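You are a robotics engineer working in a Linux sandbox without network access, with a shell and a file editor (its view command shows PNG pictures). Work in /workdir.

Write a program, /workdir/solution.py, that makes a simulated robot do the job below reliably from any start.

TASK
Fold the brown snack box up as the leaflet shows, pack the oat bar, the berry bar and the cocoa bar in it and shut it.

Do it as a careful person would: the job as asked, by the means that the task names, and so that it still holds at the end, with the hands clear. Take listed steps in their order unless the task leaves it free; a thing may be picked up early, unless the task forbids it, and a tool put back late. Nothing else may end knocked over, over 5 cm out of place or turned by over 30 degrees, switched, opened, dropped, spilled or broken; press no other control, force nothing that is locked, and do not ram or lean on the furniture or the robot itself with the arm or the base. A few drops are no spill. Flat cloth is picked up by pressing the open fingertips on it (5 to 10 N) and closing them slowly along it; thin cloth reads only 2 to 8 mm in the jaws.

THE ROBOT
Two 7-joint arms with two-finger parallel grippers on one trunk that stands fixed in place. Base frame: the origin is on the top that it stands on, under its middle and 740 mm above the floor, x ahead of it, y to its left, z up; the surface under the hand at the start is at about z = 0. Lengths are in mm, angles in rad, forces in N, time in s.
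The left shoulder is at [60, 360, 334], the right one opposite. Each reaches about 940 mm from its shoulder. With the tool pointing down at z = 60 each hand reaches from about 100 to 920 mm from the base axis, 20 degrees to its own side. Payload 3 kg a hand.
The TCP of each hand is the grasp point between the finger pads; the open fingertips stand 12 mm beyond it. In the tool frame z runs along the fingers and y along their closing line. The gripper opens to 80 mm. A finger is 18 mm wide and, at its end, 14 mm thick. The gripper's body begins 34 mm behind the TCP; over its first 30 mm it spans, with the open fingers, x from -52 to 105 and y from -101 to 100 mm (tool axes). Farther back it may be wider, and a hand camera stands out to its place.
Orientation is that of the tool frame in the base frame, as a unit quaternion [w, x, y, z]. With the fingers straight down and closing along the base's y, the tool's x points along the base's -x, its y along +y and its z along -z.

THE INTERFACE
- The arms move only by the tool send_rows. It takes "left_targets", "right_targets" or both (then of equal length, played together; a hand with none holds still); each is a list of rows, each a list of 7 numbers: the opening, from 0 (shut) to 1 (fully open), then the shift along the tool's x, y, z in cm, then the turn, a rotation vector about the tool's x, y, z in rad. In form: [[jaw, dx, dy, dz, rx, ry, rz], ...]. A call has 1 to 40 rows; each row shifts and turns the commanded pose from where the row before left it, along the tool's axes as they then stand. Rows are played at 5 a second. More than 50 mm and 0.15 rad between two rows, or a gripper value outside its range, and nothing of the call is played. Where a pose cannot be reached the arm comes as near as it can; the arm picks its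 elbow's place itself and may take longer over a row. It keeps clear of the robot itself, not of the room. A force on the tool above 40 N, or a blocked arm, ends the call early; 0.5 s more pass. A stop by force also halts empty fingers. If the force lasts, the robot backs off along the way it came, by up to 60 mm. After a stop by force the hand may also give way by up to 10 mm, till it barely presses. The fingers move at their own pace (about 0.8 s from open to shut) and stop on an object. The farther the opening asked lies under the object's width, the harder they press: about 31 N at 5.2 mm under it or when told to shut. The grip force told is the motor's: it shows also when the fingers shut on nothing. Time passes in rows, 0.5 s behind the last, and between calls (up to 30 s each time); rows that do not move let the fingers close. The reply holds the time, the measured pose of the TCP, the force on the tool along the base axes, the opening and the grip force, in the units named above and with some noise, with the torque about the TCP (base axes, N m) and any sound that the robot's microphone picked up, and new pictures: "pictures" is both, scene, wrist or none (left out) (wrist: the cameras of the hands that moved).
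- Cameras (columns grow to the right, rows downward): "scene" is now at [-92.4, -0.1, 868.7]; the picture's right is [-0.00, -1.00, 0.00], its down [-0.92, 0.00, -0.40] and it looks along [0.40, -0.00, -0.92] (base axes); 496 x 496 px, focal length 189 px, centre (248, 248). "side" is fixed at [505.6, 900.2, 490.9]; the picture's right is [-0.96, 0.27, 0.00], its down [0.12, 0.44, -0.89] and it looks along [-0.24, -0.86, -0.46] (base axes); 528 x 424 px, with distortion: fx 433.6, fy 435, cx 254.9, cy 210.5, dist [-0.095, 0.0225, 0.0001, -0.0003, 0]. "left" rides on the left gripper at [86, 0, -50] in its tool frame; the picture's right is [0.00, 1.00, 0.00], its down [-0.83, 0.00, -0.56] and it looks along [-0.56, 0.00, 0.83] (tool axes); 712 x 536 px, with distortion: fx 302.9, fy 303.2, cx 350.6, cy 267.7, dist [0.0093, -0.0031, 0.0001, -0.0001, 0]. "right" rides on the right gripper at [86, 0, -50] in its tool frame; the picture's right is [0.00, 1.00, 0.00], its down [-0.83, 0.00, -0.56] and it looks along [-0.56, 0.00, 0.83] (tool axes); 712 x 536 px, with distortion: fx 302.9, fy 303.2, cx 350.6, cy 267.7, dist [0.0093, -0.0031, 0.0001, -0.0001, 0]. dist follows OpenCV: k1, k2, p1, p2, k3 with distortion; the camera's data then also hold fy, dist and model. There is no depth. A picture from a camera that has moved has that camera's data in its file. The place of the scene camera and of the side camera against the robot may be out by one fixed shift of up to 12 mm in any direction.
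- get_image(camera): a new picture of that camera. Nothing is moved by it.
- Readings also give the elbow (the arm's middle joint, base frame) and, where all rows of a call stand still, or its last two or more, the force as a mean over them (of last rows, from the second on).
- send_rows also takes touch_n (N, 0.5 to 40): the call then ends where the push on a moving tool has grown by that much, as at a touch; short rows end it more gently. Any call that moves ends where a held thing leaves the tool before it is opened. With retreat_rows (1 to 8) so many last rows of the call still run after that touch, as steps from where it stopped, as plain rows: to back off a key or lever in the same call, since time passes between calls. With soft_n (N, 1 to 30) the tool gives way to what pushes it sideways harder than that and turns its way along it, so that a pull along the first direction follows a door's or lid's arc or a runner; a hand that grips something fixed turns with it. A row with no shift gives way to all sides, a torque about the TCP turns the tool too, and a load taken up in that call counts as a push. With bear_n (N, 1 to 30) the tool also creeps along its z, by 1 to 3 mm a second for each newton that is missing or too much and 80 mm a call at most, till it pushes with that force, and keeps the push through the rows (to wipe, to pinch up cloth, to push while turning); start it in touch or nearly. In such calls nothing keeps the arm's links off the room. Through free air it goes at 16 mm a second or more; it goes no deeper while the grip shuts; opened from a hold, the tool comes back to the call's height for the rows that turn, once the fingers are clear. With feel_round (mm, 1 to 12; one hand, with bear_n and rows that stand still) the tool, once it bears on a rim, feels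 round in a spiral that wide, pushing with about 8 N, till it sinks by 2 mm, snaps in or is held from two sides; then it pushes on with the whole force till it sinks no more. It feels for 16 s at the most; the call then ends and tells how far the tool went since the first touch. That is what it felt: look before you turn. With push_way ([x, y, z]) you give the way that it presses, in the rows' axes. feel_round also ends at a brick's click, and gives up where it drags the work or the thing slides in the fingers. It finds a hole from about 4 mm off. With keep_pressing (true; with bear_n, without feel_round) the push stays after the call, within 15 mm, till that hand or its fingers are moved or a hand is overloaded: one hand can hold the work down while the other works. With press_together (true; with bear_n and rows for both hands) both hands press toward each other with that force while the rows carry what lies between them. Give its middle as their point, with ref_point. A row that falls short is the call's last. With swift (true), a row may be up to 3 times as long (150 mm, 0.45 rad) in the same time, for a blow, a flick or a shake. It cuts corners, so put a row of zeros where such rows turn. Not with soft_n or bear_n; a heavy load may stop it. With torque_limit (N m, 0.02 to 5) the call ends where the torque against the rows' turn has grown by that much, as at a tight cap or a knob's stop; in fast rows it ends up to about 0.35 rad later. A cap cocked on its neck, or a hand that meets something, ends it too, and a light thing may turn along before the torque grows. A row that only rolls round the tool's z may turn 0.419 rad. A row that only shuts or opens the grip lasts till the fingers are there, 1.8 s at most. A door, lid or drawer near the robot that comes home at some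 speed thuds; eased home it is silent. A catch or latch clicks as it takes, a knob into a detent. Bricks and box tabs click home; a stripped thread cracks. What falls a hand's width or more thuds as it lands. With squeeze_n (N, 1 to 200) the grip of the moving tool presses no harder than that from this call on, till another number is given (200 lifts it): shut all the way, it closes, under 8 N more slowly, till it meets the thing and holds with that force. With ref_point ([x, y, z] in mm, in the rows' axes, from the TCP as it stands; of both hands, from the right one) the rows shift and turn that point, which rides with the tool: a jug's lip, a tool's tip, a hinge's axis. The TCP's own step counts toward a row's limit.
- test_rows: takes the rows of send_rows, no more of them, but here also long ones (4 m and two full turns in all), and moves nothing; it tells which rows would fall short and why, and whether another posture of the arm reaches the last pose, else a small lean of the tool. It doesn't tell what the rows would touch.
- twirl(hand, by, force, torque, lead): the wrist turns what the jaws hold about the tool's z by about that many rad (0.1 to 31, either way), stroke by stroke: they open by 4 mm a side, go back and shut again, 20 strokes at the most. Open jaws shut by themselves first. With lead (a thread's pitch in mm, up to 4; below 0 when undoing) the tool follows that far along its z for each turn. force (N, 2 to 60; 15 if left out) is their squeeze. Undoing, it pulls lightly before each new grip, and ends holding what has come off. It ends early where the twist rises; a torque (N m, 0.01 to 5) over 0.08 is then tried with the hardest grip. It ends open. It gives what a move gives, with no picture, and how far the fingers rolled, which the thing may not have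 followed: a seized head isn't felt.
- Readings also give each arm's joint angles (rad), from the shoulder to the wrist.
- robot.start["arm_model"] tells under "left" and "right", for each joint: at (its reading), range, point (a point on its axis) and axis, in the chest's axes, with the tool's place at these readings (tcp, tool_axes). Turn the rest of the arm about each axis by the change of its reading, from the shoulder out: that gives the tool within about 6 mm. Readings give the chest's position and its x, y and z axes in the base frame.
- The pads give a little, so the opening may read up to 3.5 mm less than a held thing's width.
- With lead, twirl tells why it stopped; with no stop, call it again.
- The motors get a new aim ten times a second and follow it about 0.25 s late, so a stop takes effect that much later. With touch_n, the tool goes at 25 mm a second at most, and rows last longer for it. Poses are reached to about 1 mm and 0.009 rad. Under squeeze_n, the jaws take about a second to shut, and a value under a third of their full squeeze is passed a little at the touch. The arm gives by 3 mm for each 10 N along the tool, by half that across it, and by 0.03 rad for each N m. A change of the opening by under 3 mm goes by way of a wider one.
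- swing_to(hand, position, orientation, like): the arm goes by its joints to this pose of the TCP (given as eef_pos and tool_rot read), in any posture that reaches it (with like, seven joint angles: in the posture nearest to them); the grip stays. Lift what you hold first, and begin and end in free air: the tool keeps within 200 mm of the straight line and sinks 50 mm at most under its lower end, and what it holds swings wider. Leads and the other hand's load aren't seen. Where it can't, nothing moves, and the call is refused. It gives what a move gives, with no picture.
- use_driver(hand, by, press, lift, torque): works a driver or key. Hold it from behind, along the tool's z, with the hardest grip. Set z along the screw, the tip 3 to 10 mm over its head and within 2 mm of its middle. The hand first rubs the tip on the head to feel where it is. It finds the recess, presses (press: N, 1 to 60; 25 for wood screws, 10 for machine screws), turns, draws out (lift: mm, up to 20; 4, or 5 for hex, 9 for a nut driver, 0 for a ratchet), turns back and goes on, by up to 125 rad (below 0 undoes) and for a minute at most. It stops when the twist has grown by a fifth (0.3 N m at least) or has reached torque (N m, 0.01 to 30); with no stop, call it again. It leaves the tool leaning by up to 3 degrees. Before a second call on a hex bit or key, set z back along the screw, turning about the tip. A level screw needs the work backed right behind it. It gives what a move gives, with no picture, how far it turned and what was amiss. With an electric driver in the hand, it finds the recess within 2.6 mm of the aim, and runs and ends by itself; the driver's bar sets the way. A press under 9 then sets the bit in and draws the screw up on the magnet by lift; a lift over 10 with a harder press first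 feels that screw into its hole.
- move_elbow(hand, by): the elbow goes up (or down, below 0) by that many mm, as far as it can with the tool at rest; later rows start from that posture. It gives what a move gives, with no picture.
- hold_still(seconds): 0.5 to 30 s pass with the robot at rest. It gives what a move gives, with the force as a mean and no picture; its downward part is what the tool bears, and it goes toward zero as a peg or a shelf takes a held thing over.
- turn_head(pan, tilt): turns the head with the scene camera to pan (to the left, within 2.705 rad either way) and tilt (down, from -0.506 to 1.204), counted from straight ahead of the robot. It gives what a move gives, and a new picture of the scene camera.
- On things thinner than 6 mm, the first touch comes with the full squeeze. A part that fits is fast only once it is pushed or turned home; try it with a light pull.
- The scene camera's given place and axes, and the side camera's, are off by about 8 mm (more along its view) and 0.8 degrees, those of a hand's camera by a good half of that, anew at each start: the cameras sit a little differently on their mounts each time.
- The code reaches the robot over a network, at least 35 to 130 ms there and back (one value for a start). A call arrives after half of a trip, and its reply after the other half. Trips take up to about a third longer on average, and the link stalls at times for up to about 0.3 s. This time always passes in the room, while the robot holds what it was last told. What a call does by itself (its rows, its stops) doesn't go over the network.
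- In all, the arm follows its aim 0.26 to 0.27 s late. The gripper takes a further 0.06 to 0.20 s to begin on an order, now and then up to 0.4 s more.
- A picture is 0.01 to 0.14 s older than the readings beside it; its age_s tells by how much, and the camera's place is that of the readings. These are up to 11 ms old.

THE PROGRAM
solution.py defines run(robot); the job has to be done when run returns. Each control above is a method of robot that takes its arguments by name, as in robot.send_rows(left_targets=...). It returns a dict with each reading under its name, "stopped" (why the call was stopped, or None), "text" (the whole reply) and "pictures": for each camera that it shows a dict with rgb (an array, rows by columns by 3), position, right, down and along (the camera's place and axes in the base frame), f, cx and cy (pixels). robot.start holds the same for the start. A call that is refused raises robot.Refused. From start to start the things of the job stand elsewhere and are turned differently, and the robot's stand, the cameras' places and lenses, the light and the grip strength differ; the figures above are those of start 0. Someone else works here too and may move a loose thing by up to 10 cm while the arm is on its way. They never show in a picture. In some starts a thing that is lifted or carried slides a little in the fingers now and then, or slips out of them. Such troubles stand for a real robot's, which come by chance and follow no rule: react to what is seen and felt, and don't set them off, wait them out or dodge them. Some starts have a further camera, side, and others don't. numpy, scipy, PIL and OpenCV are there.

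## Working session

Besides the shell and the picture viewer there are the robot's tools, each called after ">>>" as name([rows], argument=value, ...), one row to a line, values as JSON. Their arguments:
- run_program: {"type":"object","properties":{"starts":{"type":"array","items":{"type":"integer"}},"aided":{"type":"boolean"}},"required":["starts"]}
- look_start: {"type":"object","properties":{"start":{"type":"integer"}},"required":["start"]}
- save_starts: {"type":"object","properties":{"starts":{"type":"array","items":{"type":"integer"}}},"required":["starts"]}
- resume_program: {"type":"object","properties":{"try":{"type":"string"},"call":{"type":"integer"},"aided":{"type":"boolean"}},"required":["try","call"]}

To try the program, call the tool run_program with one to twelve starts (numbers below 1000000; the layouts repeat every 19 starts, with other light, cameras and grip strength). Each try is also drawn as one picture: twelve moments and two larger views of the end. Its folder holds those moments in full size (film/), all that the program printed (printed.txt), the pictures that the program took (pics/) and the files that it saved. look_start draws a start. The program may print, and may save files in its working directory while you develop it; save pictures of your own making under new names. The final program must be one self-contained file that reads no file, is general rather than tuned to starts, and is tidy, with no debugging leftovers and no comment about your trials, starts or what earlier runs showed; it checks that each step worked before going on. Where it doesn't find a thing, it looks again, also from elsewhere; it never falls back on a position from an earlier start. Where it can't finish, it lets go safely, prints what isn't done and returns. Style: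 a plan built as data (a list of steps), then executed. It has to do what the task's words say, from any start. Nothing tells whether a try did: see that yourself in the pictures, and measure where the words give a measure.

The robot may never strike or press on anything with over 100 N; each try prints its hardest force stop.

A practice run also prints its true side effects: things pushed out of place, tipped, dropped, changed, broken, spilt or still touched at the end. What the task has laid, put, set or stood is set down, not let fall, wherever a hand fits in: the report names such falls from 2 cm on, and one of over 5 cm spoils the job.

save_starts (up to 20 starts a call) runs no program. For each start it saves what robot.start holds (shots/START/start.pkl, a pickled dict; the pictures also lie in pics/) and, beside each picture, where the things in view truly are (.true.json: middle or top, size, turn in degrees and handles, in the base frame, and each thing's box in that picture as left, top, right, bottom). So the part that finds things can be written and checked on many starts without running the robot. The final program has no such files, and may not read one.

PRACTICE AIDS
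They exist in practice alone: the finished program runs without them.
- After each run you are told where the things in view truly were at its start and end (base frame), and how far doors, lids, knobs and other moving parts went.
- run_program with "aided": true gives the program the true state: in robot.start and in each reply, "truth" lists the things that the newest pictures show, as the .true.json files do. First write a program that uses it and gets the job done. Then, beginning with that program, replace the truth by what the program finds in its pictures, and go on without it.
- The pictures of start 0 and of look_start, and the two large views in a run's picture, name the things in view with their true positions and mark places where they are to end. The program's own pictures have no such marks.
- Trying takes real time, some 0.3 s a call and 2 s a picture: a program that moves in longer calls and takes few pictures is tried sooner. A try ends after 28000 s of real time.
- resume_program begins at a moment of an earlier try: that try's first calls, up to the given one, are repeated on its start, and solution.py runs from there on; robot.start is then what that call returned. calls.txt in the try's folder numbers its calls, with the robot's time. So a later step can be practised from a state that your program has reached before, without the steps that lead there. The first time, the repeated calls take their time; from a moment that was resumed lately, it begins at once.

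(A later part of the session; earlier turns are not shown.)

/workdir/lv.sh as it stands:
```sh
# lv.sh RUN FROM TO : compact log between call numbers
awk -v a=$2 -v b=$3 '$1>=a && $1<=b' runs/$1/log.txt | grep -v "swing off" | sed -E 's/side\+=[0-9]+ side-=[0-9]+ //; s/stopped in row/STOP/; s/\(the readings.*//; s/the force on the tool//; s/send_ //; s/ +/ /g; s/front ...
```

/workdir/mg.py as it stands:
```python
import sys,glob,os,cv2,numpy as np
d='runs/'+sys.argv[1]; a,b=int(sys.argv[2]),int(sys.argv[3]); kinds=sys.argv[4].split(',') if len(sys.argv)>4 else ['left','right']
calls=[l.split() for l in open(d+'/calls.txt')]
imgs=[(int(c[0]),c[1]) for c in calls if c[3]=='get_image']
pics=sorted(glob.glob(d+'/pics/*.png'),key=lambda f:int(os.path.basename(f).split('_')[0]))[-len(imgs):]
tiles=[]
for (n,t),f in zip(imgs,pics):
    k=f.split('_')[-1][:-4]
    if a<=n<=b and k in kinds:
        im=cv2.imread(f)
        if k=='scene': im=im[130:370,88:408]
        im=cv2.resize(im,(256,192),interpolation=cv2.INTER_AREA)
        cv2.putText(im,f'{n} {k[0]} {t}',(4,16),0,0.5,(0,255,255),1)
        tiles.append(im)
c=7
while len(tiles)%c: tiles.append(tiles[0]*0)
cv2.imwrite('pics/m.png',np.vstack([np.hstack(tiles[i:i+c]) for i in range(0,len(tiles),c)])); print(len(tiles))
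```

>>> run_program(starts=[19000,19001,19002,19003,19005,19006,19009,19011,19013,19014,19016,19017], aided=true)

```text
start 19000: the program ran to its end; ended at 1201 s after 709 calls; force stops 0; side effects: none; picture: runs/116_start19000/film.png
truly, at the start (base frame, mm): brown snack box middle [191.0, -192.0, 2.0], turned 169.0 degrees; oat bar middle [277.0, 389.0, 10.0], turned 148.0 degrees; brown snack box inside top [191.0, -194.0, 3.0], turned 169.0 degrees; berry bar middle [452.0, 433.0, 10.0], turned 47.0 degrees; cocoa bar middle [421.0, -520.0, 10.0], turned -11.0 degrees; leaflet middle [461.0, -100.0, 133.0], turned -82.0 degrees; charging chart middle [761.0, -50.0, 133.0], turned 90.0 degrees; battery pack middle [500.0, 270.0, 13.0], turned -168.0 degrees; brown snack box left back ear middle [277.0, -326.0, 2.0], turned to 0.0 degrees (shut 90.0, open 0.0); brown snack box left side middle [299.0, -213.0, 2.0], turned to 0.0 degrees (shut 90.0, open 0.0); brown snack box left lid wing middle [245.0, -436.0, 2.0], turned to 0.0 degrees (shut 90.0, open 0.0); brown snack box left front ear middle [322.0, -98.0, 2.0], turned to -0.0 degrees (shut 90.0, open 0.0); battery pack middle [960.0, 150.0, 28.0], turned 90.0 degrees; battery pack middle [960.0, 260.0, 28.0], turned 90.0 degrees; brown snack box back wall middle [169.0, -305.0, 2.0], turned to -0.0 degrees (shut 90.0, open 0.0); brown snack box lid middle [147.0, -413.0, 2.0], turned to 0.0 degrees (shut 90.0, open 0.0)
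truly, at the end (base frame, mm): brown snack box middle [232.0, 40.0, 2.0], turned -180.0 degrees; oat bar middle [230.0, -23.0, 13.0], turned -179.0 degrees; brown snack box inside top [232.0, 39.0, 3.0], turned -180.0 degrees; berry bar middle [231.0, 14.0, 13.0], turned 1.0 degrees; cocoa bar middle [231.0, 75.0, 13.0], turned 1.0 degrees; leaflet middle [464.0, -104.0, 133.0], turned -82.0 degrees
truly, parts that move: brown snack box left back ear turns from 90 (shut) to 0 (open) degrees: 0 at the start, -10.9 to 153.8 on the way, 89.4 at the end; brown snack box left side turns from 90 (shut) to 0 (open) degrees: 0 at the start, 0 to 139.7 on the way, 89.4 at the end; brown snack box left lid wing turns from 90 (shut) to 0 (open) degrees: 0 at the start, 0 to 158.4 on the way, 93.6 at the end; brown snack box left front ear turns from 90 (shut) to 0 (open) degrees: -0 at the start, -10.9 to 167.5 on the way, 89.6 at the end; brown snack box back wall turns from 90 (shut) to 0 (open) degrees: -0 at the start, -0.2 to 90.5 on the way, 87.3 at the end; brown snack box lid turns from 90 (shut) to 0 (open) degrees: 0 at the start, -1.9 to 93 on the way, 93 at the end; brown snack box front wall turns from 90 (shut) to 0 (open) degrees: -0 at the start, -0.1 to 90.6 on the way, 89.4 at the end; brown snack box wall top turns from 90 (shut) to 0 (open) degrees: -0 at the start, -0.5 to 97.3 on the way, 85.7 at the end
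end 709 1200 s; real 1683 cpu 93 (230.5,38.9,0.3) side+=88 side-=89 fe+=91 fe-=82 be+=84 be-=87 front=87 top=76 inner=85 back=87 lid=87 flap=66 wing+=93 wing-=90

start 19001: the program ran to its end; ended at 1249 s after 748 calls; force stops 1, the hardest at 40 N; side effects: none; picture: runs/116_start19001/film.png
truly, at the start (base frame, mm): brown snack box middle [40.0, 192.0, 2.0], turned -179.0 degrees; oat bar middle [264.0, 520.0, 10.0], turned 140.0 degrees; brown snack box inside top [40.0, 191.0, 3.0], turned -179.0 degrees; berry bar middle [388.0, 611.0, 10.0], turned 80.0 degrees; cocoa bar middle [271.0, -205.0, 10.0], turned 15.0 degrees; leaflet middle [402.0, 109.0, 133.0], turned -86.0 degrees; battery pack middle [450.0, 420.0, 13.0], turned -168.0 degrees; charging chart middle [711.0, 100.0, 133.0], turned 90.0 degrees; brown snack box left front ear middle [148.0, 312.0, 2.0], turned to -0.0 degrees (shut 90.0, open 0.0); brown snack box left back ear middle [153.0, 80.0, 2.0], turned to 0.0 degrees (shut 90.0, open 0.0); brown snack box left lid wing middle [146.0, -34.0, 2.0], turned to 0.0 degrees (shut 90.0, open 0.0); brown snack box left side middle [150.0, 195.0, 2.0], turned to 0.0 degrees (shut 90.0, open 0.0)
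truly, at the end (base frame, mm): brown snack box middle [186.0, 40.0, 2.0], turned -179.0 degrees; oat bar middle [190.0, -24.0, 13.0], turned 1.0 degrees; brown snack box inside top [186.0, 38.0, 3.0], turned -179.0 degrees; berry bar middle [184.0, 14.0, 13.0], turned 1.0 degrees; cocoa bar middle [186.0, 73.0, 13.0], turned -178.0 degrees; battery pack middle [450.0, 420.0, 13.0], turned -168.0 degrees
truly, parts that move: brown snack box left front ear turns from 90 (shut) to 0 (open) degrees: -0 at the start, -13 to 166.3 on the way, 89.6 at the end; brown snack box left back ear turns from 90 (shut) to 0 (open) degrees: 0 at the start, -13 to 156.9 on the way, 89.4 at the end; brown snack box left lid wing turns from 90 (shut) to 0 (open) degrees: 0 at the start, 0 to 161 on the way, 95.1 at the end; brown snack box left side turns from 90 (shut) to 0 (open) degrees: 0 at the start, 0 to 140.7 on the way, 89.1 at the end; brown snack box back wall turns from 90 (shut) to 0 (open) degrees: -0 at the start, -0.1 to 90.5 on the way, 87.3 at the end; brown snack box lid turns from 90 (shut) to 0 (open) degrees: 0 at the start, -1.9 to 92.2 on the way, 92.2 at the end; brown snack box lid flap turns from 90 (shut) to 0 (open) degrees: 0 at the start, 0 to 107.7 on the way, 87.3 at the end; brown snack box right lid wing turns from 90 (shut) to 0 (open) degrees: 0 at the start, 0 to 153.9 on the way, 91.3 at the end
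   ! 331 12 raise_front: the left hand was stopped: stopped in row 1 (right hand): the force on the tool passed its limit at 40 N (the 
   ! 596 18 pack oat: the oat bar is hard to reach
end 745 1248 s; real 1741 cpu 103 (184.6,40.3,0.7) side+=87 side-=89 fe+=91 fe-=86 be+=88 be-=87 front=87 top=75 inner=82 back=86 lid=87 flap=66 wing+=94 wing-=90

start 19002: the program ran to its end; ended at 1161 s after 701 calls; force stops 0; side effects: none; picture: runs/116_start19002/film.png
truly, at the start (base frame, mm): brown snack box middle [191.0, -168.0, 2.0], turned 161.0 degrees; oat bar middle [339.0, 349.0, 10.0], turned -95.0 degrees; brown snack box inside top [190.0, -169.0, 3.0], turned 161.0 degrees; berry bar middle [497.0, 340.0, 10.0], turned 172.0 degrees; cocoa bar middle [483.0, -441.0, 10.0], turned -13.0 degrees; leaflet middle [477.0, -139.0, 133.0], turned -93.0 degrees; battery pack middle [500.0, 170.0, 13.0], turned -168.0 degrees; brown snack box left side middle [295.0, -203.0, 2.0], turned to 0.0 degrees (shut 90.0, open 0.0); brown snack box left front ear middle [333.0, -92.0, 2.0], turned to -0.0 degrees (shut 90.0, open 0.0); brown snack box left back ear middle [258.0, -312.0, 2.0], turned to 0.0 degrees (shut 90.0, open 0.0); charging chart middle [761.0, -150.0, 133.0], turned 90.0 degrees; brown snack box left lid wing middle [212.0, -416.0, 2.0], turned to 0.0 degrees (shut 90.0, open 0.0); brown snack box front wall middle [228.0, -58.0, 2.0], turned to -0.0 degrees (shut 90.0, open 0.0); brown snack box back wall middle [154.0, -277.0, 2.0], turned to -0.0 degrees (shut 90.0, open 0.0); brown snack box wall top middle [236.0, -33.0, 2.0], turned to -0.0 degrees (shut 90.0, open 0.0); brown snack box inner wall middle [245.0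, -8.0, 2.0], turned to 0.0 degrees (shut 90.0, open 0.0)
truly, at the end (base frame, mm): brown snack box middle [265.0, 41.0, 2.0], turned -180.0 degrees; oat bar middle [268.0, -25.0, 13.0], turned -180.0 degrees; brown snack box inside top [265.0, 40.0, 3.0], turned -180.0 degrees; berry bar middle [265.0, 15.0, 13.0], turned -180.0 degrees; cocoa bar middle [268.0, 78.0, 13.0], turned 0.0 degrees; leaflet middle [480.0, -143.0, 133.0], turned -93.0 degrees; espresso lid middle [114.0, 682.0, 7.0], turned 27.0 degrees
truly, parts that move: brown snack box left side turns from 90 (shut) to 0 (open) degrees: 0 at the start, 0 to 138.8 on the way, 89.2 at the end; brown snack box left front ear turns from 90 (shut) to 0 (open) degrees: -0 at the start, -8.9 to 157 on the way, 89.6 at the end; brown snack box left back ear turns from 90 (shut) to 0 (open) degrees: 0 at the start, -8.9 to 156.5 on the way, 89.4 at the end; brown snack box left lid wing turns from 90 (shut) to 0 (open) degrees: 0 at the start, 0 to 156 on the way, 92.2 at the end; brown snack box front wall turns from 90 (shut) to 0 (open) degrees: -0 at the start, -0.1 to 90.6 on the way, 89.4 at the end; brown snack box back wall turns from 90 (shut) to 0 (open) degrees: -0 at the start, -0.2 to 90.5 on the way, 87.2 at the end; brown snack box wall top turns from 90 (shut) to 0 (open) degrees: -0 at the start, -0.3 to 97.6 on the way, 85 at the end; brown snack box inner wall turns from 90 (shut) to 0 (open) degrees: 0 at the start, 0 to 108.8 on the way, 94.1 at the end
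   ! 94 5 clear_bar cocoa: the cocoa bar is still in the way
end 701 1160 s; real 1660 cpu 105 (263.5,40.0,0.3) side+=87 side-=89 fe+=87 fe-=81 be+=88 be-=85 front=86 top=77 inner=82 back=86 lid=87 flap=65 wing+=91 wing-=89

start 19003: the program ran to its end; ended at 1174 s after 702 calls; force stops 0; side effects: none; picture: runs/116_start19003/film.png
truly, at the start (base frame, mm): brown snack box middle [163.0, 128.0, 2.0], turned 167.0 degrees; oat bar middle [401.0, 259.0, 10.0], turned -98.0 degrees; brown snack box inside top [163.0, 126.0, 3.0], turned 167.0 degrees; berry bar middle [277.0, 475.0, 10.0], turned -148.0 degrees; cocoa bar middle [487.0, -386.0, 10.0], turned -80.0 degrees; leaflet middle [473.0, -60.0, 133.0], turned -96.0 degrees; charging chart middle [761.0, 50.0, 133.0], turned 90.0 degrees; battery pack middle [500.0, 370.0, 13.0], turned -168.0 degrees; brown snack box left side middle [270.0, 103.0, 2.0], turned to 0.0 degrees (shut 90.0, open 0.0); brown snack box left back ear middle [245.0, -8.0, 2.0], turned to 0.0 degrees (shut 90.0, open 0.0); brown snack box left front ear middle [296.0, 218.0, 2.0], turned to -0.0 degrees (shut 90.0, open 0.0); brown snack box left lid wing middle [210.0, -117.0, 2.0], turned to 0.0 degrees (shut 90.0, open 0.0)
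truly, at the end (base frame, mm): brown snack box middle [248.0, 40.0, 2.0], turned -180.0 degrees; oat bar middle [249.0, -22.0, 13.0], turned -180.0 degrees; brown snack box inside top [248.0, 38.0, 3.0], turned -180.0 degrees; berry bar middle [243.0, 15.0, 13.0], turned 0.0 degrees; cocoa bar middle [245.0, 75.0, 13.0], turned 1.0 degrees; leaflet middle [474.0, -62.0, 133.0], turned -96.0 degrees
truly, parts that move: brown snack box left side turns from 90 (shut) to 0 (open) degrees: 0 at the start, 0 to 139 on the way, 89.1 at the end; brown snack box left back ear turns from 90 (shut) to 0 (open) degrees: 0 at the start, -9.4 to 157 on the way, 89.4 at the end; brown snack box left front ear turns from 90 (shut) to 0 (open) degrees: -0 at the start, -9.4 to 154.8 on the way, 89.6 at the end; brown snack box left lid wing turns from 90 (shut) to 0 (open) degrees: 0 at the start, 0 to 159.1 on the way, 93.8 at the end; brown snack box inner wall turns from 90 (shut) to 0 (open) degrees: 0 at the start, 0 to 107.2 on the way, 93.1 at the end; brown snack box wall top turns from 90 (shut) to 0 (open) degrees: -0 at the start, -0.3 to 97.4 on the way, 86.1 at the end; brown snack box front wall turns from 90 (shut) to 0 (open) degrees: -0 at the start, -0.1 to 90.6 on the way, 89.4 at the end; brown snack box lid turns from 90 (shut) to 0 (open) degrees: 0 at the start, -1.9 to 91.7 on the way, 91.7 at the end
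   ! 64 3 clear_bar oat: the oat bar is not in the fingers
   ! 578 19 pack berry: the berry bar is hard to reach
end 702 1174 s; real 1646 cpu 101 (247.1,39.8,0.2) side+=87 side-=89 fe+=89 fe-=84 be+=88 be-=84 front=86 top=74 inner=82 back=87 lid=87 flap=65 wing+=92 wing-=90

start 19005: the program ran to its end; ended at 1130 s after 702 calls; force stops 0; side effects: none; picture: runs/116_start19005/film.png
truly, at the start (base frame, mm): brown snack box middle [106.0, -195.0, 2.0], turned -174.0 degrees; oat bar middle [311.0, -134.0, 10.0], turned -123.0 degrees; brown snack box inside top [106.0, -197.0, 3.0], turned -174.0 degrees; berry bar middle [266.0, 200.0, 10.0], turned -150.0 degrees; cocoa bar middle [534.0, -467.0, 10.0], turned 150.0 degrees; leaflet middle [484.0, -136.0, 133.0], turned -88.0 degrees; brown snack box left lid wing middle [228.0, -413.0, 2.0], turned to 0.0 degrees (shut 90.0, open 0.0); battery pack middle [500.0, 170.0, 13.0], turned -168.0 degrees; charging chart middle [761.0, -150.0, 133.0], turned 90.0 degrees; brown snack box left back ear middle [227.0, -299.0, 2.0], turned to 0.0 degrees (shut 90.0, open 0.0); brown snack box left front ear middle [204.0, -68.0, 2.0], turned to -0.0 degrees (shut 90.0, open 0.0); brown snack box left side middle [216.0, -185.0, 2.0], turned to 0.0 degrees (shut 90.0, open 0.0); brown snack box lid middle [128.0, -420.0, 2.0], turned to 0.0 degrees (shut 90.0, open 0.0); brown snack box lid flap middle [138.0, -525.0, 2.0], turned to 0.0 degrees (shut 90.0, open 0.0); brown snack box back wall middle [117.0, -310.0, 2.0], turned to -0.0 degrees (shut 90.0, open 0.0)
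truly, at the end (base frame, mm): brown snack box middle [278.0, 42.0, 2.0], turned -180.0 degrees; oat bar middle [281.0, -23.0, 13.0], turned 0.0 degrees; brown snack box inside top [278.0, 40.0, 3.0], turned -180.0 degrees; berry bar middle [277.0, 13.0, 13.0], turned -180.0 degrees; cocoa bar middle [277.0, 77.0, 13.0], turned -179.0 degrees; leaflet middle [485.0, -134.0, 133.0], turned -88.0 degrees
truly, parts that move: brown snack box left lid wing turns from 90 (shut) to 0 (open) degrees: 0 at the start, 0 to 158.8 on the way, 93.7 at the end; brown snack box left back ear turns from 90 (shut) to 0 (open) degrees: 0 at the start, -12.1 to 157.7 on the way, 89.4 at the end; brown snack box left front ear turns from 90 (shut) to 0 (open) degrees: -0 at the start, -12.1 to 156.8 on the way, 89.6 at the end; brown snack box left side turns from 90 (shut) to 0 (open) degrees: 0 at the start, 0 to 140.3 on the way, 89.5 at the end; brown snack box lid turns from 90 (shut) to 0 (open) degrees: 0 at the start, -1.9 to 91.7 on the way, 91.7 at the end; brown snack box lid flap turns from 90 (shut) to 0 (open) degrees: 0 at the start, 0 to 109.2 on the way, 87.7 at the end; brown snack box back wall turns from 90 (shut) to 0 (open) degrees: -0 at the start, -0.5 to 90.5 on the way, 87.2 at the end; brown snack box front wall turns from 90 (shut) to 0 (open) degrees: -0 at the start, -0 to 90.6 on the way, 89.4 at the end
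end 701 1129 s; real 1615 cpu 97 (276.2,42.1,0.4) side+=88 side-=89 fe+=88 fe-=86 be+=87 be-=87 front=88 top=75 inner=82 back=86 lid=88 flap=66 wing+=93 wing-=90

start 19006: the program ran to its end; ended at 1200 s after 728 calls; force stops 0; side effects: none; picture: runs/116_start19006/film.png
truly, at the start (base frame, mm): brown snack box middle [120.0, -201.0, 2.0], turned -176.0 degrees; oat bar middle [157.0, 238.0, 10.0], turned -24.0 degrees; brown snack box inside top [120.0, -203.0, 3.0], turned -176.0 degrees; berry bar middle [320.0, 275.0, 10.0], turned -8.0 degrees; cocoa bar middle [426.0, -661.0, 10.0], turned -60.0 degrees; charging chart middle [711.0, -200.0, 133.0], turned 90.0 degrees; leaflet middle [388.0, -236.0, 133.0], turned -83.0 degrees; battery pack middle [450.0, 120.0, 13.0], turned -168.0 degrees; brown snack box left lid wing middle [237.0, -421.0, 2.0], turned to 0.0 degrees (shut 90.0, open 0.0); brown snack box left back ear middle [238.0, -307.0, 2.0], turned to 0.0 degrees (shut 90.0, open 0.0)
truly, at the end (base frame, mm): brown snack box middle [158.0, 44.0, 2.0], turned -180.0 degrees; oat bar middle [161.0, -20.0, 13.0], turned -180.0 degrees; brown snack box inside top [158.0, 42.0, 3.0], turned -180.0 degrees; berry bar middle [155.0, 18.0, 13.0], turned -180.0 degrees; leaflet middle [388.0, -235.0, 133.0], turned -82.0 degrees; espresso lid middle [166.0, 731.0, 7.0], turned -59.0 degrees
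truly, parts that move: brown snack box left lid wing turns from 90 (shut) to 0 (open) degrees: 0 at the start, 0 to 160.7 on the way, 95.1 at the end; brown snack box left back ear turns from 90 (shut) to 0 (open) degrees: 0 at the start, -5.7 to 156.7 on the way, 89.4 at the end; brown snack box lid turns from 90 (shut) to 0 (open) degrees: 0 at the start, -1.8 to 93.1 on the way, 93.1 at the end; brown snack box left side turns from 90 (shut) to 0 (open) degrees: 0 at the start, 0 to 137.2 on the way, 89.5 at the end; brown snack box back wall turns from 90 (shut) to 0 (open) degrees: -0 at the start, -0.8 to 90.5 on the way, 87.3 at the end; brown snack box lid flap turns from 90 (shut) to 0 (open) degrees: 0 at the start, 0 to 108.6 on the way, 86.5 at the end; brown snack box left front ear turns from 90 (shut) to 0 (open) degrees: -0 at the start, -5.7 to 159.5 on the way, 89.6 at the end; brown snack box front wall turns from 90 (shut) to 0 (open) degrees: -0 at the start, -0 to 90.6 on the way, 89.4 at the end
end 724 1199 s; real 1661 cpu 92 (156.7,42.6,0.1) side+=88 side-=89 fe+=84 fe-=82 be+=85 be-=85 front=87 top=77 inner=84 back=88 lid=86 flap=65 wing+=94 wing-=90

start 19009: the program ran to its end; ended at 1124 s after 697 calls; force stops 1, the hardest at 40 N; side effects: none; picture: runs/116_start19009/film.png
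truly, at the start (base frame, mm): brown snack box middle [210.0, -82.0, 2.0], turned -180.0 degrees; oat bar middle [459.0, 350.0, 10.0], turned -89.0 degrees; brown snack box inside top [210.0, -84.0, 3.0], turned -180.0 degrees; berry bar middle [221.0, 282.0, 10.0], turned 43.0 degrees; cocoa bar middle [351.0, -557.0, 10.0], turned -51.0 degrees; leaflet middle [450.0, -187.0, 133.0], turned -89.0 degrees; brown snack box left back ear middle [320.0, -197.0, 2.0], turned to 0.0 degrees (shut 90.0, open 0.0); brown snack box left lid wing middle [311.0, -310.0, 2.0], turned to 0.0 degrees (shut 90.0, open 0.0); battery pack middle [500.0, 170.0, 13.0], turned -168.0 degrees; brown snack box left side middle [320.0, -82.0, 2.0], turned to 0.0 degrees (shut 90.0, open 0.0); brown snack box back wall middle [210.0, -197.0, 2.0], turned to -0.0 degrees (shut 90.0, open 0.0); brown snack box lid middle [210.0, -307.0, 2.0], turned to 0.0 degrees (shut 90.0, open 0.0); brown snack box lid flap middle [211.0, -413.0, 2.0], turned to 0.0 degrees (shut 90.0, open 0.0); brown snack box left front ear middle [319.0, 36.0, 2.0], turned to -0.0 degrees (shut 90.0, open 0.0); brown snack box right lid wing middle [110.0, -311.0, 2.0], turned to 0.0 degrees (shut 90.0, open 0.0); charging chart middle [761.0, -150.0, 133.0], turned 90.0 degrees
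truly, at the end (base frame, mm): brown snack box middle [243.0, 38.0, 2.0], turned -180.0 degrees; oat bar middle [244.0, -25.0, 13.0], turned -179.0 degrees; brown snack box inside top [243.0, 36.0, 3.0], turned -180.0 degrees; berry bar middle [243.0, 13.0, 13.0], turned 0.0 degrees; cocoa bar middle [245.0, 73.0, 13.0], turned 0.0 degrees; leaflet middle [452.0, -187.0, 133.0], turned -88.0 degrees
truly, parts that move: brown snack box left back ear turns from 90 (shut) to 0 (open) degrees: 0 at the start, -9.5 to 155.8 on the way, 89.4 at the end; brown snack box left lid wing turns from 90 (shut) to 0 (open) degrees: 0 at the start, 0 to 158.5 on the way, 93.6 at the end; brown snack box left side turns from 90 (shut) to 0 (open) degrees: 0 at the start, 0 to 139.1 on the way, 89.4 at the end; brown snack box back wall turns from 90 (shut) to 0 (open) degrees: -0 at the start, -0.3 to 90.5 on the way, 87.3 at the end; brown snack box lid turns from 90 (shut) to 0 (open) degrees: 0 at the start, -1.8 to 92.8 on the way, 92.8 at the end; brown snack box lid flap turns from 90 (shut) to 0 (open) degrees: 0 at the start, 0 to 105.8 on the way, 86.8 at the end; brown snack box left front ear turns from 90 (shut) to 0 (open) degrees: -0 at the start, -9.6 to 156 on the way, 89.6 at the end; brown snack box right lid wing turns from 90 (shut) to 0 (open) degrees: 0 at the start, 0 to 155.1 on the way, 91.5 at the end
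   ! 68 4 clear_bar berry: the berry bar is still in the way
   ! 121 6 fold_side side+: the right hand was stopped: stopped in row 4 (left hand): the force on the tool passed its limit at 40 N (the 
end 697 1123 s; real 1625 cpu 100 (242.2,36.3,0.3) side+=88 side-=89 fe+=88 fe-=87 be+=87 be-=84 front=86 top=75 inner=82 back=87 lid=87 flap=65 wing+=92 wing-=90

start 19011: the program ran to its end; ended at 1127 s after 699 calls; force stops 0; side effects: none; picture: runs/116_start19011/film.png
truly, at the start (base frame, mm): brown snack box middle [141.0, 140.0, 2.0], turned 174.0 degrees; oat bar middle [505.0, 546.0, 10.0], turned 57.0 degrees; brown snack box inside top [141.0, 139.0, 3.0], turned 174.0 degrees; berry bar middle [324.0, 508.0, 10.0], turned -12.0 degrees; cocoa bar middle [488.0, -316.0, 10.0], turned -10.0 degrees; leaflet middle [478.0, 29.0, 133.0], turned -81.0 degrees; battery pack middle [500.0, 370.0, 13.0], turned -168.0 degrees; charging chart middle [761.0, 50.0, 133.0], turned 90.0 degrees; brown snack box left side middle [251.0, 128.0, 2.0], turned to 0.0 degrees (shut 90.0, open 0.0); brown snack box left back ear middle [238.0, 14.0, 2.0], turned to 0.0 degrees (shut 90.0, open 0.0); brown snack box left front ear middle [263.0, 245.0, 2.0], turned to -0.0 degrees (shut 90.0, open 0.0); brown snack box left lid wing middle [216.0, -98.0, 2.0], turned to 0.0 degrees (shut 90.0, open 0.0); brown snack box inner wall middle [159.0, 308.0, 2.0], turned to 0.0 degrees (shut 90.0, open 0.0); brown snack box wall top middle [157.0, 282.0, 2.0], turned to -0.0 degrees (shut 90.0, open 0.0); brown snack box front wall middle [154.0, 255.0, 2.0], turned to -0.0 degrees (shut 90.0, open 0.0); brown snack box back wall middle [129.0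, 26.0, 2.0], turned to -0.0 degrees (shut 90.0, open 0.0)
truly, at the end (base frame, mm): brown snack box middle [248.0, 39.0, 2.0], turned 180.0 degrees; oat bar middle [248.0, -25.0, 13.0], turned -1.0 degrees; brown snack box inside top [248.0, 37.0, 3.0], turned 180.0 degrees; berry bar middle [244.0, 11.0, 13.0], turned 179.0 degrees; cocoa bar middle [249.0, 73.0, 13.0], turned 0.0 degrees
truly, parts that move: brown snack box left side turns from 90 (shut) to 0 (open) degrees: 0 at the start, 0 to 138.6 on the way, 89.1 at the end; brown snack box left back ear turns from 90 (shut) to 0 (open) degrees: 0 at the start, -8.5 to 154.8 on the way, 89.4 at the end; brown snack box left front ear turns from 90 (shut) to 0 (open) degrees: -0 at the start, -8.5 to 153.7 on the way, 89.6 at the end; brown snack box left lid wing turns from 90 (shut) to 0 (open) degrees: 0 at the start, 0 to 157.1 on the way, 92.7 at the end; brown snack box inner wall turns from 90 (shut) to 0 (open) degrees: 0 at the start, 0 to 109 on the way, 92.4 at the end; brown snack box wall top turns from 90 (shut) to 0 (open) degrees: -0 at the start, -0.3 to 97.3 on the way, 86.7 at the end; brown snack box front wall turns from 90 (shut) to 0 (open) degrees: -0 at the start, -0.1 to 90.6 on the way, 89.4 at the end; brown snack box back wall turns from 90 (shut) to 0 (open) degrees: -0 at the start, -0.1 to 90.5 on the way, 87.2 at the end
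   ! 576 19 pack berry: the berry bar is hard to reach
end 699 1127 s; real 1617 cpu 94 (246.5,39.9,-0.5) side+=87 side-=89 fe+=93 fe-=88 be+=84 be-=85 front=88 top=74 inner=82 back=86 lid=88 flap=66 wing+=92 wing-=89

start 19013: the program ran to its end; ended at 1166 s after 699 calls; force stops 0; side effects: none; picture: runs/116_start19013/film.png
truly, at the start (base frame, mm): brown snack box middle [48.0, -175.0, 2.0], turned 160.0 degrees; oat bar middle [361.0, 394.0, 10.0], turned 178.0 degrees; brown snack box inside top [47.0, -176.0, 3.0], turned 160.0 degrees; berry bar middle [344.0, 257.0, 10.0], turned 106.0 degrees; cocoa bar middle [467.0, -472.0, 10.0], turned -109.0 degrees; charging chart middle [711.0, -100.0, 133.0], turned 90.0 degrees; leaflet middle [383.0, -141.0, 133.0], turned -97.0 degrees; battery pack middle [450.0, 220.0, 13.0], turned -168.0 degrees; battery pack middle [910.0, 100.0, 28.0], turned 90.0 degrees
truly, at the end (base frame, mm): brown snack box middle [160.0, 44.0, 2.0], turned -180.0 degrees; oat bar middle [161.0, -21.0, 13.0], turned 180.0 degrees; brown snack box inside top [160.0, 42.0, 3.0], turned -180.0 degrees; berry bar middle [160.0, 18.0, 13.0], turned 0.0 degrees; cocoa bar middle [159.0, 80.0, 13.0], turned 0.0 degrees; leaflet middle [383.0, -143.0, 133.0], turned -96.0 degrees
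truly, parts that move: brown snack box left back ear turns from 90 (shut) to 0 (open) degrees: 0 at the start, -12.3 to 156.3 on the way, 89.4 at the end; brown snack box left side turns from 90 (shut) to 0 (open) degrees: 0 at the start, 0 to 140.4 on the way, 89.6 at the end; brown snack box left front ear turns from 90 (shut) to 0 (open) degrees: -0 at the start, -12.3 to 157.2 on the way, 89.6 at the end; brown snack box wall top turns from 90 (shut) to 0 (open) degrees: -0 at the start, -0.3 to 97.2 on the way, 86.2 at the end; brown snack box inner wall turns from 90 (shut) to 0 (open) degrees: 0 at the start, 0 to 109.6 on the way, 92.9 at the end; brown snack box front wall turns from 90 (shut) to 0 (open) degrees: -0 at the start, -0.1 to 90.6 on the way, 89.4 at the end; brown snack box back wall turns from 90 (shut) to 0 (open) degrees: -0 at the start, -0.1 to 90.5 on the way, 87.3 at the end; brown snack box right side turns from 90 (shut) to 0 (open) degrees: 0 at the start, 0 to 139.5 on the way, 89.4 at the end
   ! 552 18 pack oat: the oat bar is hard to reach
end 698 1166 s; real 1652 cpu 90 (158.2,44.0,0.1) side+=88 side-=88 fe+=88 fe-=87 be+=87 be-=86 front=87 top=77 inner=83 back=86 lid=87 flap=65 wing+=93 wing-=90

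start 19014: the program ran to its end; ended at 1052 s after 607 calls; force stops 0; side effects: none; picture: runs/116_start19014/film.png
truly, at the start (base frame, mm): brown snack box middle [56.0, 173.0, 2.0], turned 179.0 degrees; oat bar middle [236.0, 418.0, 10.0], turned 35.0 degrees; brown snack box inside top [56.0, 171.0, 3.0], turned 179.0 degrees; berry bar middle [380.0, 563.0, 10.0], turned -178.0 degrees; cocoa bar middle [337.0, -258.0, 10.0], turned -166.0 degrees; leaflet middle [434.0, 100.0, 133.0], turned -92.0 degrees; charging chart middle [711.0, 100.0, 133.0], turned 90.0 degrees; battery pack middle [450.0, 420.0, 13.0], turned -168.0 degrees; brown snack box left front ear middle [169.0, 288.0, 2.0], turned to -0.0 degrees (shut 90.0, open 0.0)
truly, at the end (base frame, mm): brown snack box middle [313.0, 35.0, 2.0], turned -180.0 degrees; oat bar middle [169.0, 452.0, 10.0], turned 38.0 degrees; brown snack box inside top [313.0, 33.0, 3.0], turned -180.0 degrees; berry bar middle [380.0, 563.0, 10.0], turned -178.0 degrees; cocoa bar middle [460.0, -294.0, 10.0], turned -90.0 degrees; brown snack box left side middle [400.0, 35.0, 25.0], turned to 89.0 degrees (shut 90.0, open 0.0); leaflet middle [518.0, 99.0, 133.0], turned -90.0 degrees; brown snack box wall top middle [313.0, 123.0, 49.0], turned to 86.6 degrees (shut 90.0, open 0.0); brown snack box left back ear middle [374.0, -56.0, 25.0], turned to 85.3 degrees (shut 90.0, open 0.0); brown snack box left front ear middle [371.0, 123.0, 26.0], turned to 89.6 degrees (shut 90.0, open 0.0); brown snack box inner wall middle [313.0, 119.0, 26.0], turned to 92.5 degrees (shut 90.0, open 0.0); brown snack box front wall middle [313.0, 127.0, 25.0], turned to 89.4 degrees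 (shut 90.0, open 0.0); brown snack box left lid wing middle [394.0, -167.0, 85.0], turned to 94.1 degrees (shut 90.0, open 0.0); brown snack box back wall middle [314.0, -77.0, 14.0], turned to 30.6 degrees (shut 90.0, open 0.0); brown snack box right side middle [227.0, 35.0, 25.0], turned to 89.3 degrees (shut 90.0, open 0.0); brown snack box right back ear middle [253.0, -56.0, 25.0], turned to 83.7 degrees (shut 90.0, open 0.0)
truly, parts that move: brown snack box left front ear turns from 90 (shut) to 0 (open) degrees: -0 at the start, -12.4 to 156.7 on the way, 89.6 at the end; brown snack box left back ear turns from 90 (shut) to 0 (open) degrees: 0 at the start, -12.3 to 156.8 on the way, 85.3 at the end; brown snack box left side turns from 90 (shut) to 0 (open) degrees: 0 at the start, 0 to 140.4 on the way, 89 at the end; brown snack box left lid wing turns from 90 (shut) to 0 (open) degrees: 0 at the start, -0.1 to 159.2 on the way, 94.1 at the end; brown snack box lid turns from 90 (shut) to 0 (open) degrees: 0 at the start, -1.8 to 0.9 on the way, -1.8 at the end; brown snack box back wall turns from 90 (shut) to 0 (open) degrees: -0 at the start, -0.3 to 88.4 on the way, 30.6 at the end; brown snack box lid flap turns from 90 (shut) to 0 (open) degrees: 0 at the start, 0 to 107.6 on the way, 59.2 at the end; brown snack box right lid wing turns from 90 (shut) to 0 (open) degrees: 0 at the start, 0 to 154.5 on the way, 92.2 at the end
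   ! 61 3 clear_bar oat: the oat bar is not in the fingers
   ! 553 18 pack oat: the oat bar is out of reach
   ! 561 18 pack oat: the oat bar is out of reach
   ! 568 18 pack oat: the oat bar is out of reach
   ! 575 18 pack oat: the oat bar is out of reach
   ! 582 18 pack oat: the oat bar is out of reach
   ! 589 18 pack oat: the oat bar is out of reach
   ! 596 18 pack oat: the oat bar is out of reach
   ! 603 18 pack oat: the oat bar is out of reach
FAILED 18 pack the oat bar the oat bar is out of reach
end 606 1051 s; real 1506 cpu 91 (313.9,33.5,0.3) side+=87 side-=88 fe+=87 fe-=88 be+=86 be-=85 front=86 top=76 inner=83 back=29 flap=60 wing+=93 wing-=90

start 19016: the program ran to its end; ended at 1375 s after 893 calls; force stops 3, the hardest at 45 N; side effects: none; picture: runs/116_start19016/film.png
truly, at the start (base frame, mm): brown snack box middle [43.0, 179.0, 2.0], turned 160.0 degrees; oat bar middle [280.0, 367.0, 10.0], turned 89.0 degrees; brown snack box inside top [43.0, 178.0, 3.0], turned 160.0 degrees; berry bar middle [333.0, 580.0, 10.0], turned -128.0 degrees; cocoa bar middle [455.0, -292.0, 10.0], turned -162.0 degrees; battery pack middle [450.0, 420.0, 13.0], turned -168.0 degrees; charging chart middle [711.0, 100.0, 133.0], turned 90.0 degrees; leaflet middle [366.0, 21.0, 133.0], turned -87.0 degrees; brown snack box left front ear middle [187.0, 251.0, 2.0], turned to -0.0 degrees (shut 90.0, open 0.0); brown snack box inner wall middle [102.0, 337.0, 2.0], turned to 0.0 degrees (shut 90.0, open 0.0); brown snack box wall top middle [93.0, 313.0, 2.0], turned to -0.0 degrees (shut 90.0, open 0.0); brown snack box front wall middle [84.0, 287.0, 2.0], turned to -0.0 degrees (shut 90.0, open 0.0)
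truly, at the end (base frame, mm): brown snack box middle [153.0, 39.0, 2.0], turned -180.0 degrees; oat bar middle [148.0, -24.0, 13.0], turned 0.0 degrees; brown snack box inside top [153.0, 37.0, 3.0], turned -180.0 degrees; berry bar middle [153.0, 14.0, 13.0], turned -180.0 degrees; cocoa bar middle [155.0, 75.0, 13.0], turned -180.0 degrees; battery pack middle [450.0, 420.0, 13.0], turned -168.0 degrees
truly, parts that move: brown snack box left front ear turns from 90 (shut) to 0 (open) degrees: -0 at the start, -14.3 to 170.1 on the way, 89.6 at the end; brown snack box inner wall turns from 90 (shut) to 0 (open) degrees: 0 at the start, 0 to 109.9 on the way, 92.9 at the end; brown snack box wall top turns from 90 (shut) to 0 (open) degrees: -0 at the start, -0.3 to 97.2 on the way, 86.2 at the end; brown snack box front wall turns from 90 (shut) to 0 (open) degrees: -0 at the start, -0 to 90.6 on the way, 89.4 at the end; brown snack box left side turns from 90 (shut) to 0 (open) degrees: 0 at the start, -0.1 to 141.3 on the way, 89.3 at the end; brown snack box left back ear turns from 90 (shut) to 0 (open) degrees: 0 at the start, -14.2 to 157.1 on the way, 89.4 at the end; brown snack box left lid wing turns from 90 (shut) to 0 (open) degrees: 0 at the start, 0 to 157.7 on the way, 93.3 at the end; brown snack box back wall turns from 90 (shut) to 0 (open) degrees: -0 at the start, -0.4 to 90.5 on the way, 87.3 at the end
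   ! 90 3 clear_bar oat: no free way for the right arm
   ! 149 3 clear_bar oat: the oat bar is still in the way
   ! 319 8 fold_ear front ear-: the left hand was stopped: stopped in row 16 (right hand): the force on the tool passed its limit at 40 N (the
   ! 501 13 roll_over: the left hand was stopped: stopped in row 3 (left hand): the force on the tool passed its limit at 45 N (the r
   ! 732 18 pack oat: the left hand was stopped: stopped in row 4 (left hand): the held thing left the tool; the commanded pose is n
end 883 1375 s; real 1879 cpu 121 (152.6,39.5,0.3) side+=87 side-=89 fe+=92 fe-=82 be+=87 be-=85 front=87 top=73 inner=86 back=86 lid=88 flap=65 wing+=92 wing-=88

start 19017: the program ran to its end; ended at 1167 s after 725 calls; force stops 0; side effects: none; picture: runs/116_start19017/film.png
truly, at the start (base frame, mm): brown snack box middle [126.0, -176.0, 2.0], turned -156.0 degrees; oat bar middle [363.0, 330.0, 10.0], turned -176.0 degrees; brown snack box inside top [126.0, -178.0, 3.0], turned -156.0 degrees; berry bar middle [510.0, 294.0, 10.0], turned 3.0 degrees; cocoa bar middle [325.0, -330.0, 13.0], turned 108.0 degrees; leaflet middle [503.0, -212.0, 133.0], turned -86.0 degrees; battery pack middle [500.0, 170.0, 13.0], turned -168.0 degrees; charging chart middle [761.0, -150.0, 133.0], turned 90.0 degrees; brown snack box left lid wing middle [311.0, -344.0, 2.0], turned to -0.0 degrees (shut 90.0, open 0.0); brown snack box left back ear middle [273.0, -236.0, 2.0], turned to 0.0 degrees (shut 90.0, open 0.0); battery pack middle [960.0, 50.0, 28.0], turned 90.0 degrees; battery pack middle [960.0, 160.0, 28.0], turned 90.0 degrees; brown snack box left side middle [226.0, -131.0, 2.0], turned to 0.0 degrees (shut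 90.0, open 0.0); brown snack box lid middle [218.0, -382.0, 2.0], turned to 0.0 degrees (shut 90.0, open 0.0); brown snack box back wall middle [173.0, -282.0, 2.0], turned to -0.0 degrees (shut 90.0, open 0.0); brown snack box lid flap middle [261.0, -478.0, 2.0], turned to 0.0 degrees (shut 90.0, open 0.0)
truly, at the end (base frame, mm): brown snack box middle [289.0, 42.0, 2.0], turned 180.0 degrees; oat bar middle [290.0, -22.0, 13.0], turned -180.0 degrees; brown snack box inside top [289.0, 40.0, 3.0], turned 180.0 degrees; berry bar middle [289.0, 18.0, 13.0], turned 0.0 degrees; cocoa bar middle [290.0, 77.0, 13.0], turned 180.0 degrees; leaflet middle [505.0, -212.0, 133.0], turned -86.0 degrees
truly, parts that move: brown snack box left lid wing turns from 90 (shut) to 0 (open) degrees: -0 at the start, -0 to 157.4 on the way, 93 at the end; brown snack box left back ear turns from 90 (shut) to 0 (open) degrees: 0 at the start, -12.5 to 155.7 on the way, 89.4 at the end; brown snack box left side turns from 90 (shut) to 0 (open) degrees: 0 at the start, 0 to 140.5 on the way, 89.4 at the end; brown snack box lid turns from 90 (shut) to 0 (open) degrees: 0 at the start, -1.9 to 92 on the way, 92 at the end; brown snack box back wall turns from 90 (shut) to 0 (open) degrees: -0 at the start, -0.1 to 90.5 on the way, 87.3 at the end; brown snack box lid flap turns from 90 (shut) to 0 (open) degrees: 0 at the start, 0 to 107 on the way, 87.4 at the end; brown snack box right lid wing turns from 90 (shut) to 0 (open) degrees: 0 at the start, 0 to 155.1 on the way, 91.6 at the end; brown snack box left front ear turns from 90 (shut) to 0 (open) degrees: 0 at the start, -12.5 to 155.7 on the way, 89.6 at the end
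end 725 1166 s; real 1692 cpu 104 (288.0,40.6,0.0) side+=87 side-=89 fe+=81 fe-=86 be+=84 be-=84 front=86 top=75 inner=85 back=87 lid=87 flap=65 wing+=92 wing-=92
```

```bash
cd /workdir; cp old/c11/solution_a.py solution.py; sh lv.sh 116_start19014 54 72 170; echo; sh lv.sh 116_start19014 548 556 170; cat jb.py; cat t10.py; python mg.py 116_start19014 54 72 left,scene
```

```text
 55 88.5 calibrate [9, 10, 11, 12, 13, 14, 15, 16, 17, 18, 19, 20, 21] (56.1,173.5,-1.1) err [0.1 0.5] -0.1 16.2s
 55 88.5 {'left': array([ 4.4, 1.3, 1.9, -0. , -0. , 0.2]), 'right': array([-2.8, -5.2, 5.1, -0.3, -0.1, -0.4]), 'scene': array([-0.9, -1.3, 3.1, 0.3, -0.3, -0.3])}
 55 88.5 find_leaflet [1, 2, 3] (array([433.4, 101.3]), np.float64(-2.307396377777302)) err [-0.6 1.3] -0.3 2.6s
 55 88.5 find_leaflet [19, 20, 21] (array([518.5, 99.6]), np.float64(-0.061819883165987494)) err [84.5 -0.4] 1.9 2.1s
 55 88.5 find_wall [19, 20, 21] -514 0.1s
 55 88.5 find_bar [19, 20, 21] battery [453.2 418.9 0. 101.9] err [1.7 2.9 0. ] -0.1 4.9s
 55 88.5 == STEP 3 clear_bar oat real 153 cpu 15
 55 88.5 find_leaflet [19, 20, 21] (array([518.5, 99.8]), np.float64(-0.07793056896362628)) err [84.5 -0.2] 1.9 1.9s
 55 88.5 find_bar [19, 20, 21] oat [236.5 417.4 0. 35. ] err [ 0.1 -0.8 0. ] -0.0 2.1s
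 55 88.5 find_leaflet [19, 20, 21] (array([518.6, 99.7]), np.float64(-0.08363901400933099)) err [84.6 -0.3] 1.9 2.0s
 55 88.5 find_bar [19, 20, 21] berry [380.3 563.2 0. 2.1] err [-0.3 -0.2 0. ] 0.1 2.9s
 55 88.5 find_leaflet [19, 20, 21] (array([518.6, 99.8]), np.float64(-0.0871557034141382)) err [84.6 -0.2] 1.9 1.8s
 55 88.5 find_bar [19, 20, 21] cocoa [ 334.9 -258.7 0. 14. ] err [2.2 0.1 0. ] -0.0 3.0s
 55 88.5 begin 11 l[237,417,0,35,36] jo13 ta11
 56 101.7 l [216.9 360.9 380.2] F [0.9 0.6 0.1] w 52.0
 57 105.3 swing l [175.6 246.9 93.1] F [0.1 0.3 0.6] w 52.0
 58 105.3 find_bar [22] oat None 0.2s
 59 106.6 l [178.5 249.8 63. ] F [ 0.8 -1. 0.2] w 52.0
 60 109.1 l [180.3 250.7 22.5] F [-0.5 -0.8 0.1] w 52.0 touch_n=4
 61 112.3 l [180. 250.6 22.5] F [-0.5 0.1 0.9] w 0.3 squeeze_n=16
 61 112.3 !! TROUBLE the oat bar is not in the fingers
 63 115.3 l [180. 250.6 22.5] F [-0.5 -0.6 0.4] w 45.9 squeeze_n=200
 64 116.3 l [178.4 249.6 84.9] F [-0.4 0.2 -0.6] w 45.9
 65 120.0 swing l [216.5 361.1 380.6] F [ 0.3 -0.1 -0.1] w 45.9
 68 120.0 find_leaflet [23, 24, 25] (array([519., 101.]), np.float64(-0.2236528492494636)) err [1. 2.] -0.2 0.5s
 68 120.0 find_bar [23, 24, 25] oat [169.8 451.8 0. 38.3] err [ 0.5 -0.7 0. ] 0.3 0.5s
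 68 120.0 == STEP 4 clear_bar berry real 203 cpu 21
 68 120.0 find_leaflet [23, 24, 25] (array([519., 101.]), np.float64(-0.22656301306016366)) err [1. 2.] -0.2 0.5s
 68 120.0 find_bar [23, 24, 25] berry [380.1 563.1 0. 182.1] err [-0.1 -0.1 0. ] 0.1 0.7s
 68 120.0 == STEP 5 clear_bar cocoa real 204 cpu 22
 68 120.0 find_leaflet [23, 24, 25] (array([519., 101.]), np.float64(-0.23442647971343175)) err [1. 2.] -0.2 0.5s
 68 120.0 find_bar [23, 24, 25] cocoa [ 335.2 -258.5 0. 14. ] err [1.9 0.1 0. ] 0.0 0.8s
 68 120.0 begin 38 r[335,-259,0,194,-18]
 69 126.5 r [ 284.8 -545.9 369.9] F [-0.6 -0.1 0.4] w 52.0
 70 128.9 swing r [ 287.3 -426. 91. ] F [ 0.2 0.5 -0.1] w 52.0
 71 128.9 find_bar [26] cocoa [ 336.8 -258.5 0. 13.7] err [0.3 0.4 0. ] -0.3 0.3s
 72 130.4 r [ 289.4 -426.2 60.5] F [ 0.3 -0.3 0. ] w 52.0

 548 973.9 r [-88.5 -50.1 86.2] F [ 0.9 1.1 -0.1] w 40.7
 549 973.9 fit_box [101] (314.7,33.3,0.1) fe+=87 fe-=88 be+=87 be-=83 front=85 top=79 inner=83 back=33 flap=60 wing+=93 wing-=91 err [ 1.2 -1.5] -0.1 top-7 inner-10 [0.98
 550 979.7 swing r [ 14.8 -411.4 369.8] F [-0.3 -1.5 0.2] w 40.7
 553 979.7 find_leaflet [102, 103, 104] (array([518.4, 99.9]), np.float64(-0.3139271111106346)) err [0.4 0.9] -0.3 1.0s
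 553 979.7 find_bar [102, 103, 104] oat [169.9 451.8 0. 38.3] err [ 0.6 -0.7 0. ] 0.3 1.6s
 553 979.7 !! TROUBLE the oat bar is out of reach
 554 984.1 r [ 14.9 -411.4 369.7] F [ 0.2 -0.4 -0.5] w 79.9
 555 986.9 swing r [ 58. 0.5 249.2] F [0.2 0.7 0.1] w 79.9
from ev import *
exec(open('/workdir/job.py').read())
def job_at(run,k,shot=None):
    r=Rec(run); r.cal(); s=pickle.load(open(f'runs/{run}/state{k}.pkl','rb')); j=Job.__new__(Job); j.arms=r.arms; j.room=r.arms.room; j.eyes=r.eyes; j.places={}; j.r=r
    j.room.box=Box(**s['box']); j.room.easel=s['easel']; j.room.wall=s['wall']; j.arms.engaged=set(); j.arms.random=np.random.default_rng(0)
    for n,p in s['bars'].items(): j.note(n,Place(*p))
    return j
def explain(j,ways,ignore=BAR_IGNORES):
    for w in ways:
        best=None
        for sw in (0,.35,-.35,.7,-.7,1.1,-1.1):
            P,R=(np.array([p[i] for p in w.poses]) for i in (0,1)); Q=usual_posture(w.hand,P[:1],R[:1],np.array([sw])); G={}
            for k in range(len(P)):
                Q,ok=solve(w.hand,P[k:k+1],R[k:k+1],Q,pull=0 if k else 8); S,g=j.room.gaps(w.hand,Q,w.jaw,False); wr=P[k]-207*R[k][:,2]-BASE[w.hand]
                g['cramped']=[max(norm(wr[:2])-245,wr[2]-470)]; g['reach']=[99 if ok[0] else -99]; g['other']=arms_apart(S,spheres(OTHER[w.hand],PARKED[OTHER[w.hand]][None],1)[0])
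                for a,v in g.items():
                    if a not in ignore: G[a]=min(G.get(a,999),v[0])
            if best is None or min(G.values())>min(best[1].values())+.5: best=(sw,G)
        print(w.hand,np.round(w.detail[0]),w.detail[1],best[0],{a:round(v) for a,v in best[1].items() if v<25})
from jb import *
import sys
run=sys.argv[1]; j=job_at(run,18); j.room.box=j.box.moved((315,33),0); base=dict(j.places); rng=np.random.default_rng(int(sys.argv[2]))
ids=[c for c in j.r.calls if 'pack' in c['step'] and len(c['ids'])==3][0]['ids']; vs=j.r.views(ids)
Job.viewpoints=lambda s: iter([vs]); log=[]
def mb(self,name,picks,goals,lift,follow=None):
    arms=self.arms
    puts = {(hand, lean): arms.options(bar_ways(goals, (lean,), (hand,), lift), BAR_IGNORES)[:40] for hand, lean in {(pick.way.hand, pick.way.detail[1]) for pick in picks}}
    pairs = [(merit(min(pick.room, put.room), pick.cost + put.cost + 4 * norm(put.Q[-1] - pick.Q[-1])), pick, put) for pick in picks for put in puts[pick.way.hand, pick.way.detail[1]]]
    if not pairs: return None
    _,pick,put=max(pairs,key=lambda p:p[0]); g=put.way.detail[0]; log.append(f'{pick.way.hand[0]}{pick.way.detail[1]}/{pick.room:.0f}->{g.x:.0f},{g.y:.0f}'); self.note(name,g._replace(x=g.x+rng.normal(0,2),y=g.y+rng.normal(0,2))); return pick.way.hand
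Job.move_bar=mb; Arms.begin=lambda s,t:t.way.hand; Job.confirm_bar=lambda s,h,n,p:p
def drag(s,h,a,b,f): p=s.places['oat']; d=b[0]-a[0]; s.note('oat',p._replace(x=p.x+d[0],y=p.y+d[1])); log.append(f'drag{d[:2].round()}')
Job.drag=drag
places=[base['oat']]; 
while len(places)<int(sys.argv[3]):
    p=Place(rng.uniform(180,560),rng.choice([rng.uniform(340,620),rng.uniform(-640,-400)]),0,rng.uniform(0,180)); j.note('oat',p)
    if j.clearance('oat',[p])[0]>15 and min(norm(vec(p.x,p.y,0)-BASE[h]) for h in OTHER)>190: places.append(p)
n=0
for p in places:
    j.note('oat',p); log.clear(); ok=False
    try:
        for k in range(4):
            behind=j.box.local(vec(*j.places['oat'][:3]))[1]<-90; lift=j.box.outline()[:,2].max()+15 if behind else 65
            if j.move_bar('oat',j.picks('oat',(0,),lift),[(Place(*j.box.at(0,-62,CARD),0),0)],lift): ok=True; break
            j.park_bar('oat')
    except Trouble as t: log.append(str(t))
    if len(log)>1 or not ok: print(run[-3:],np.round(p),log,'' if ok else 'FAIL',flush=True)
    else: n+=1
print(run,'direct',n)
7
```

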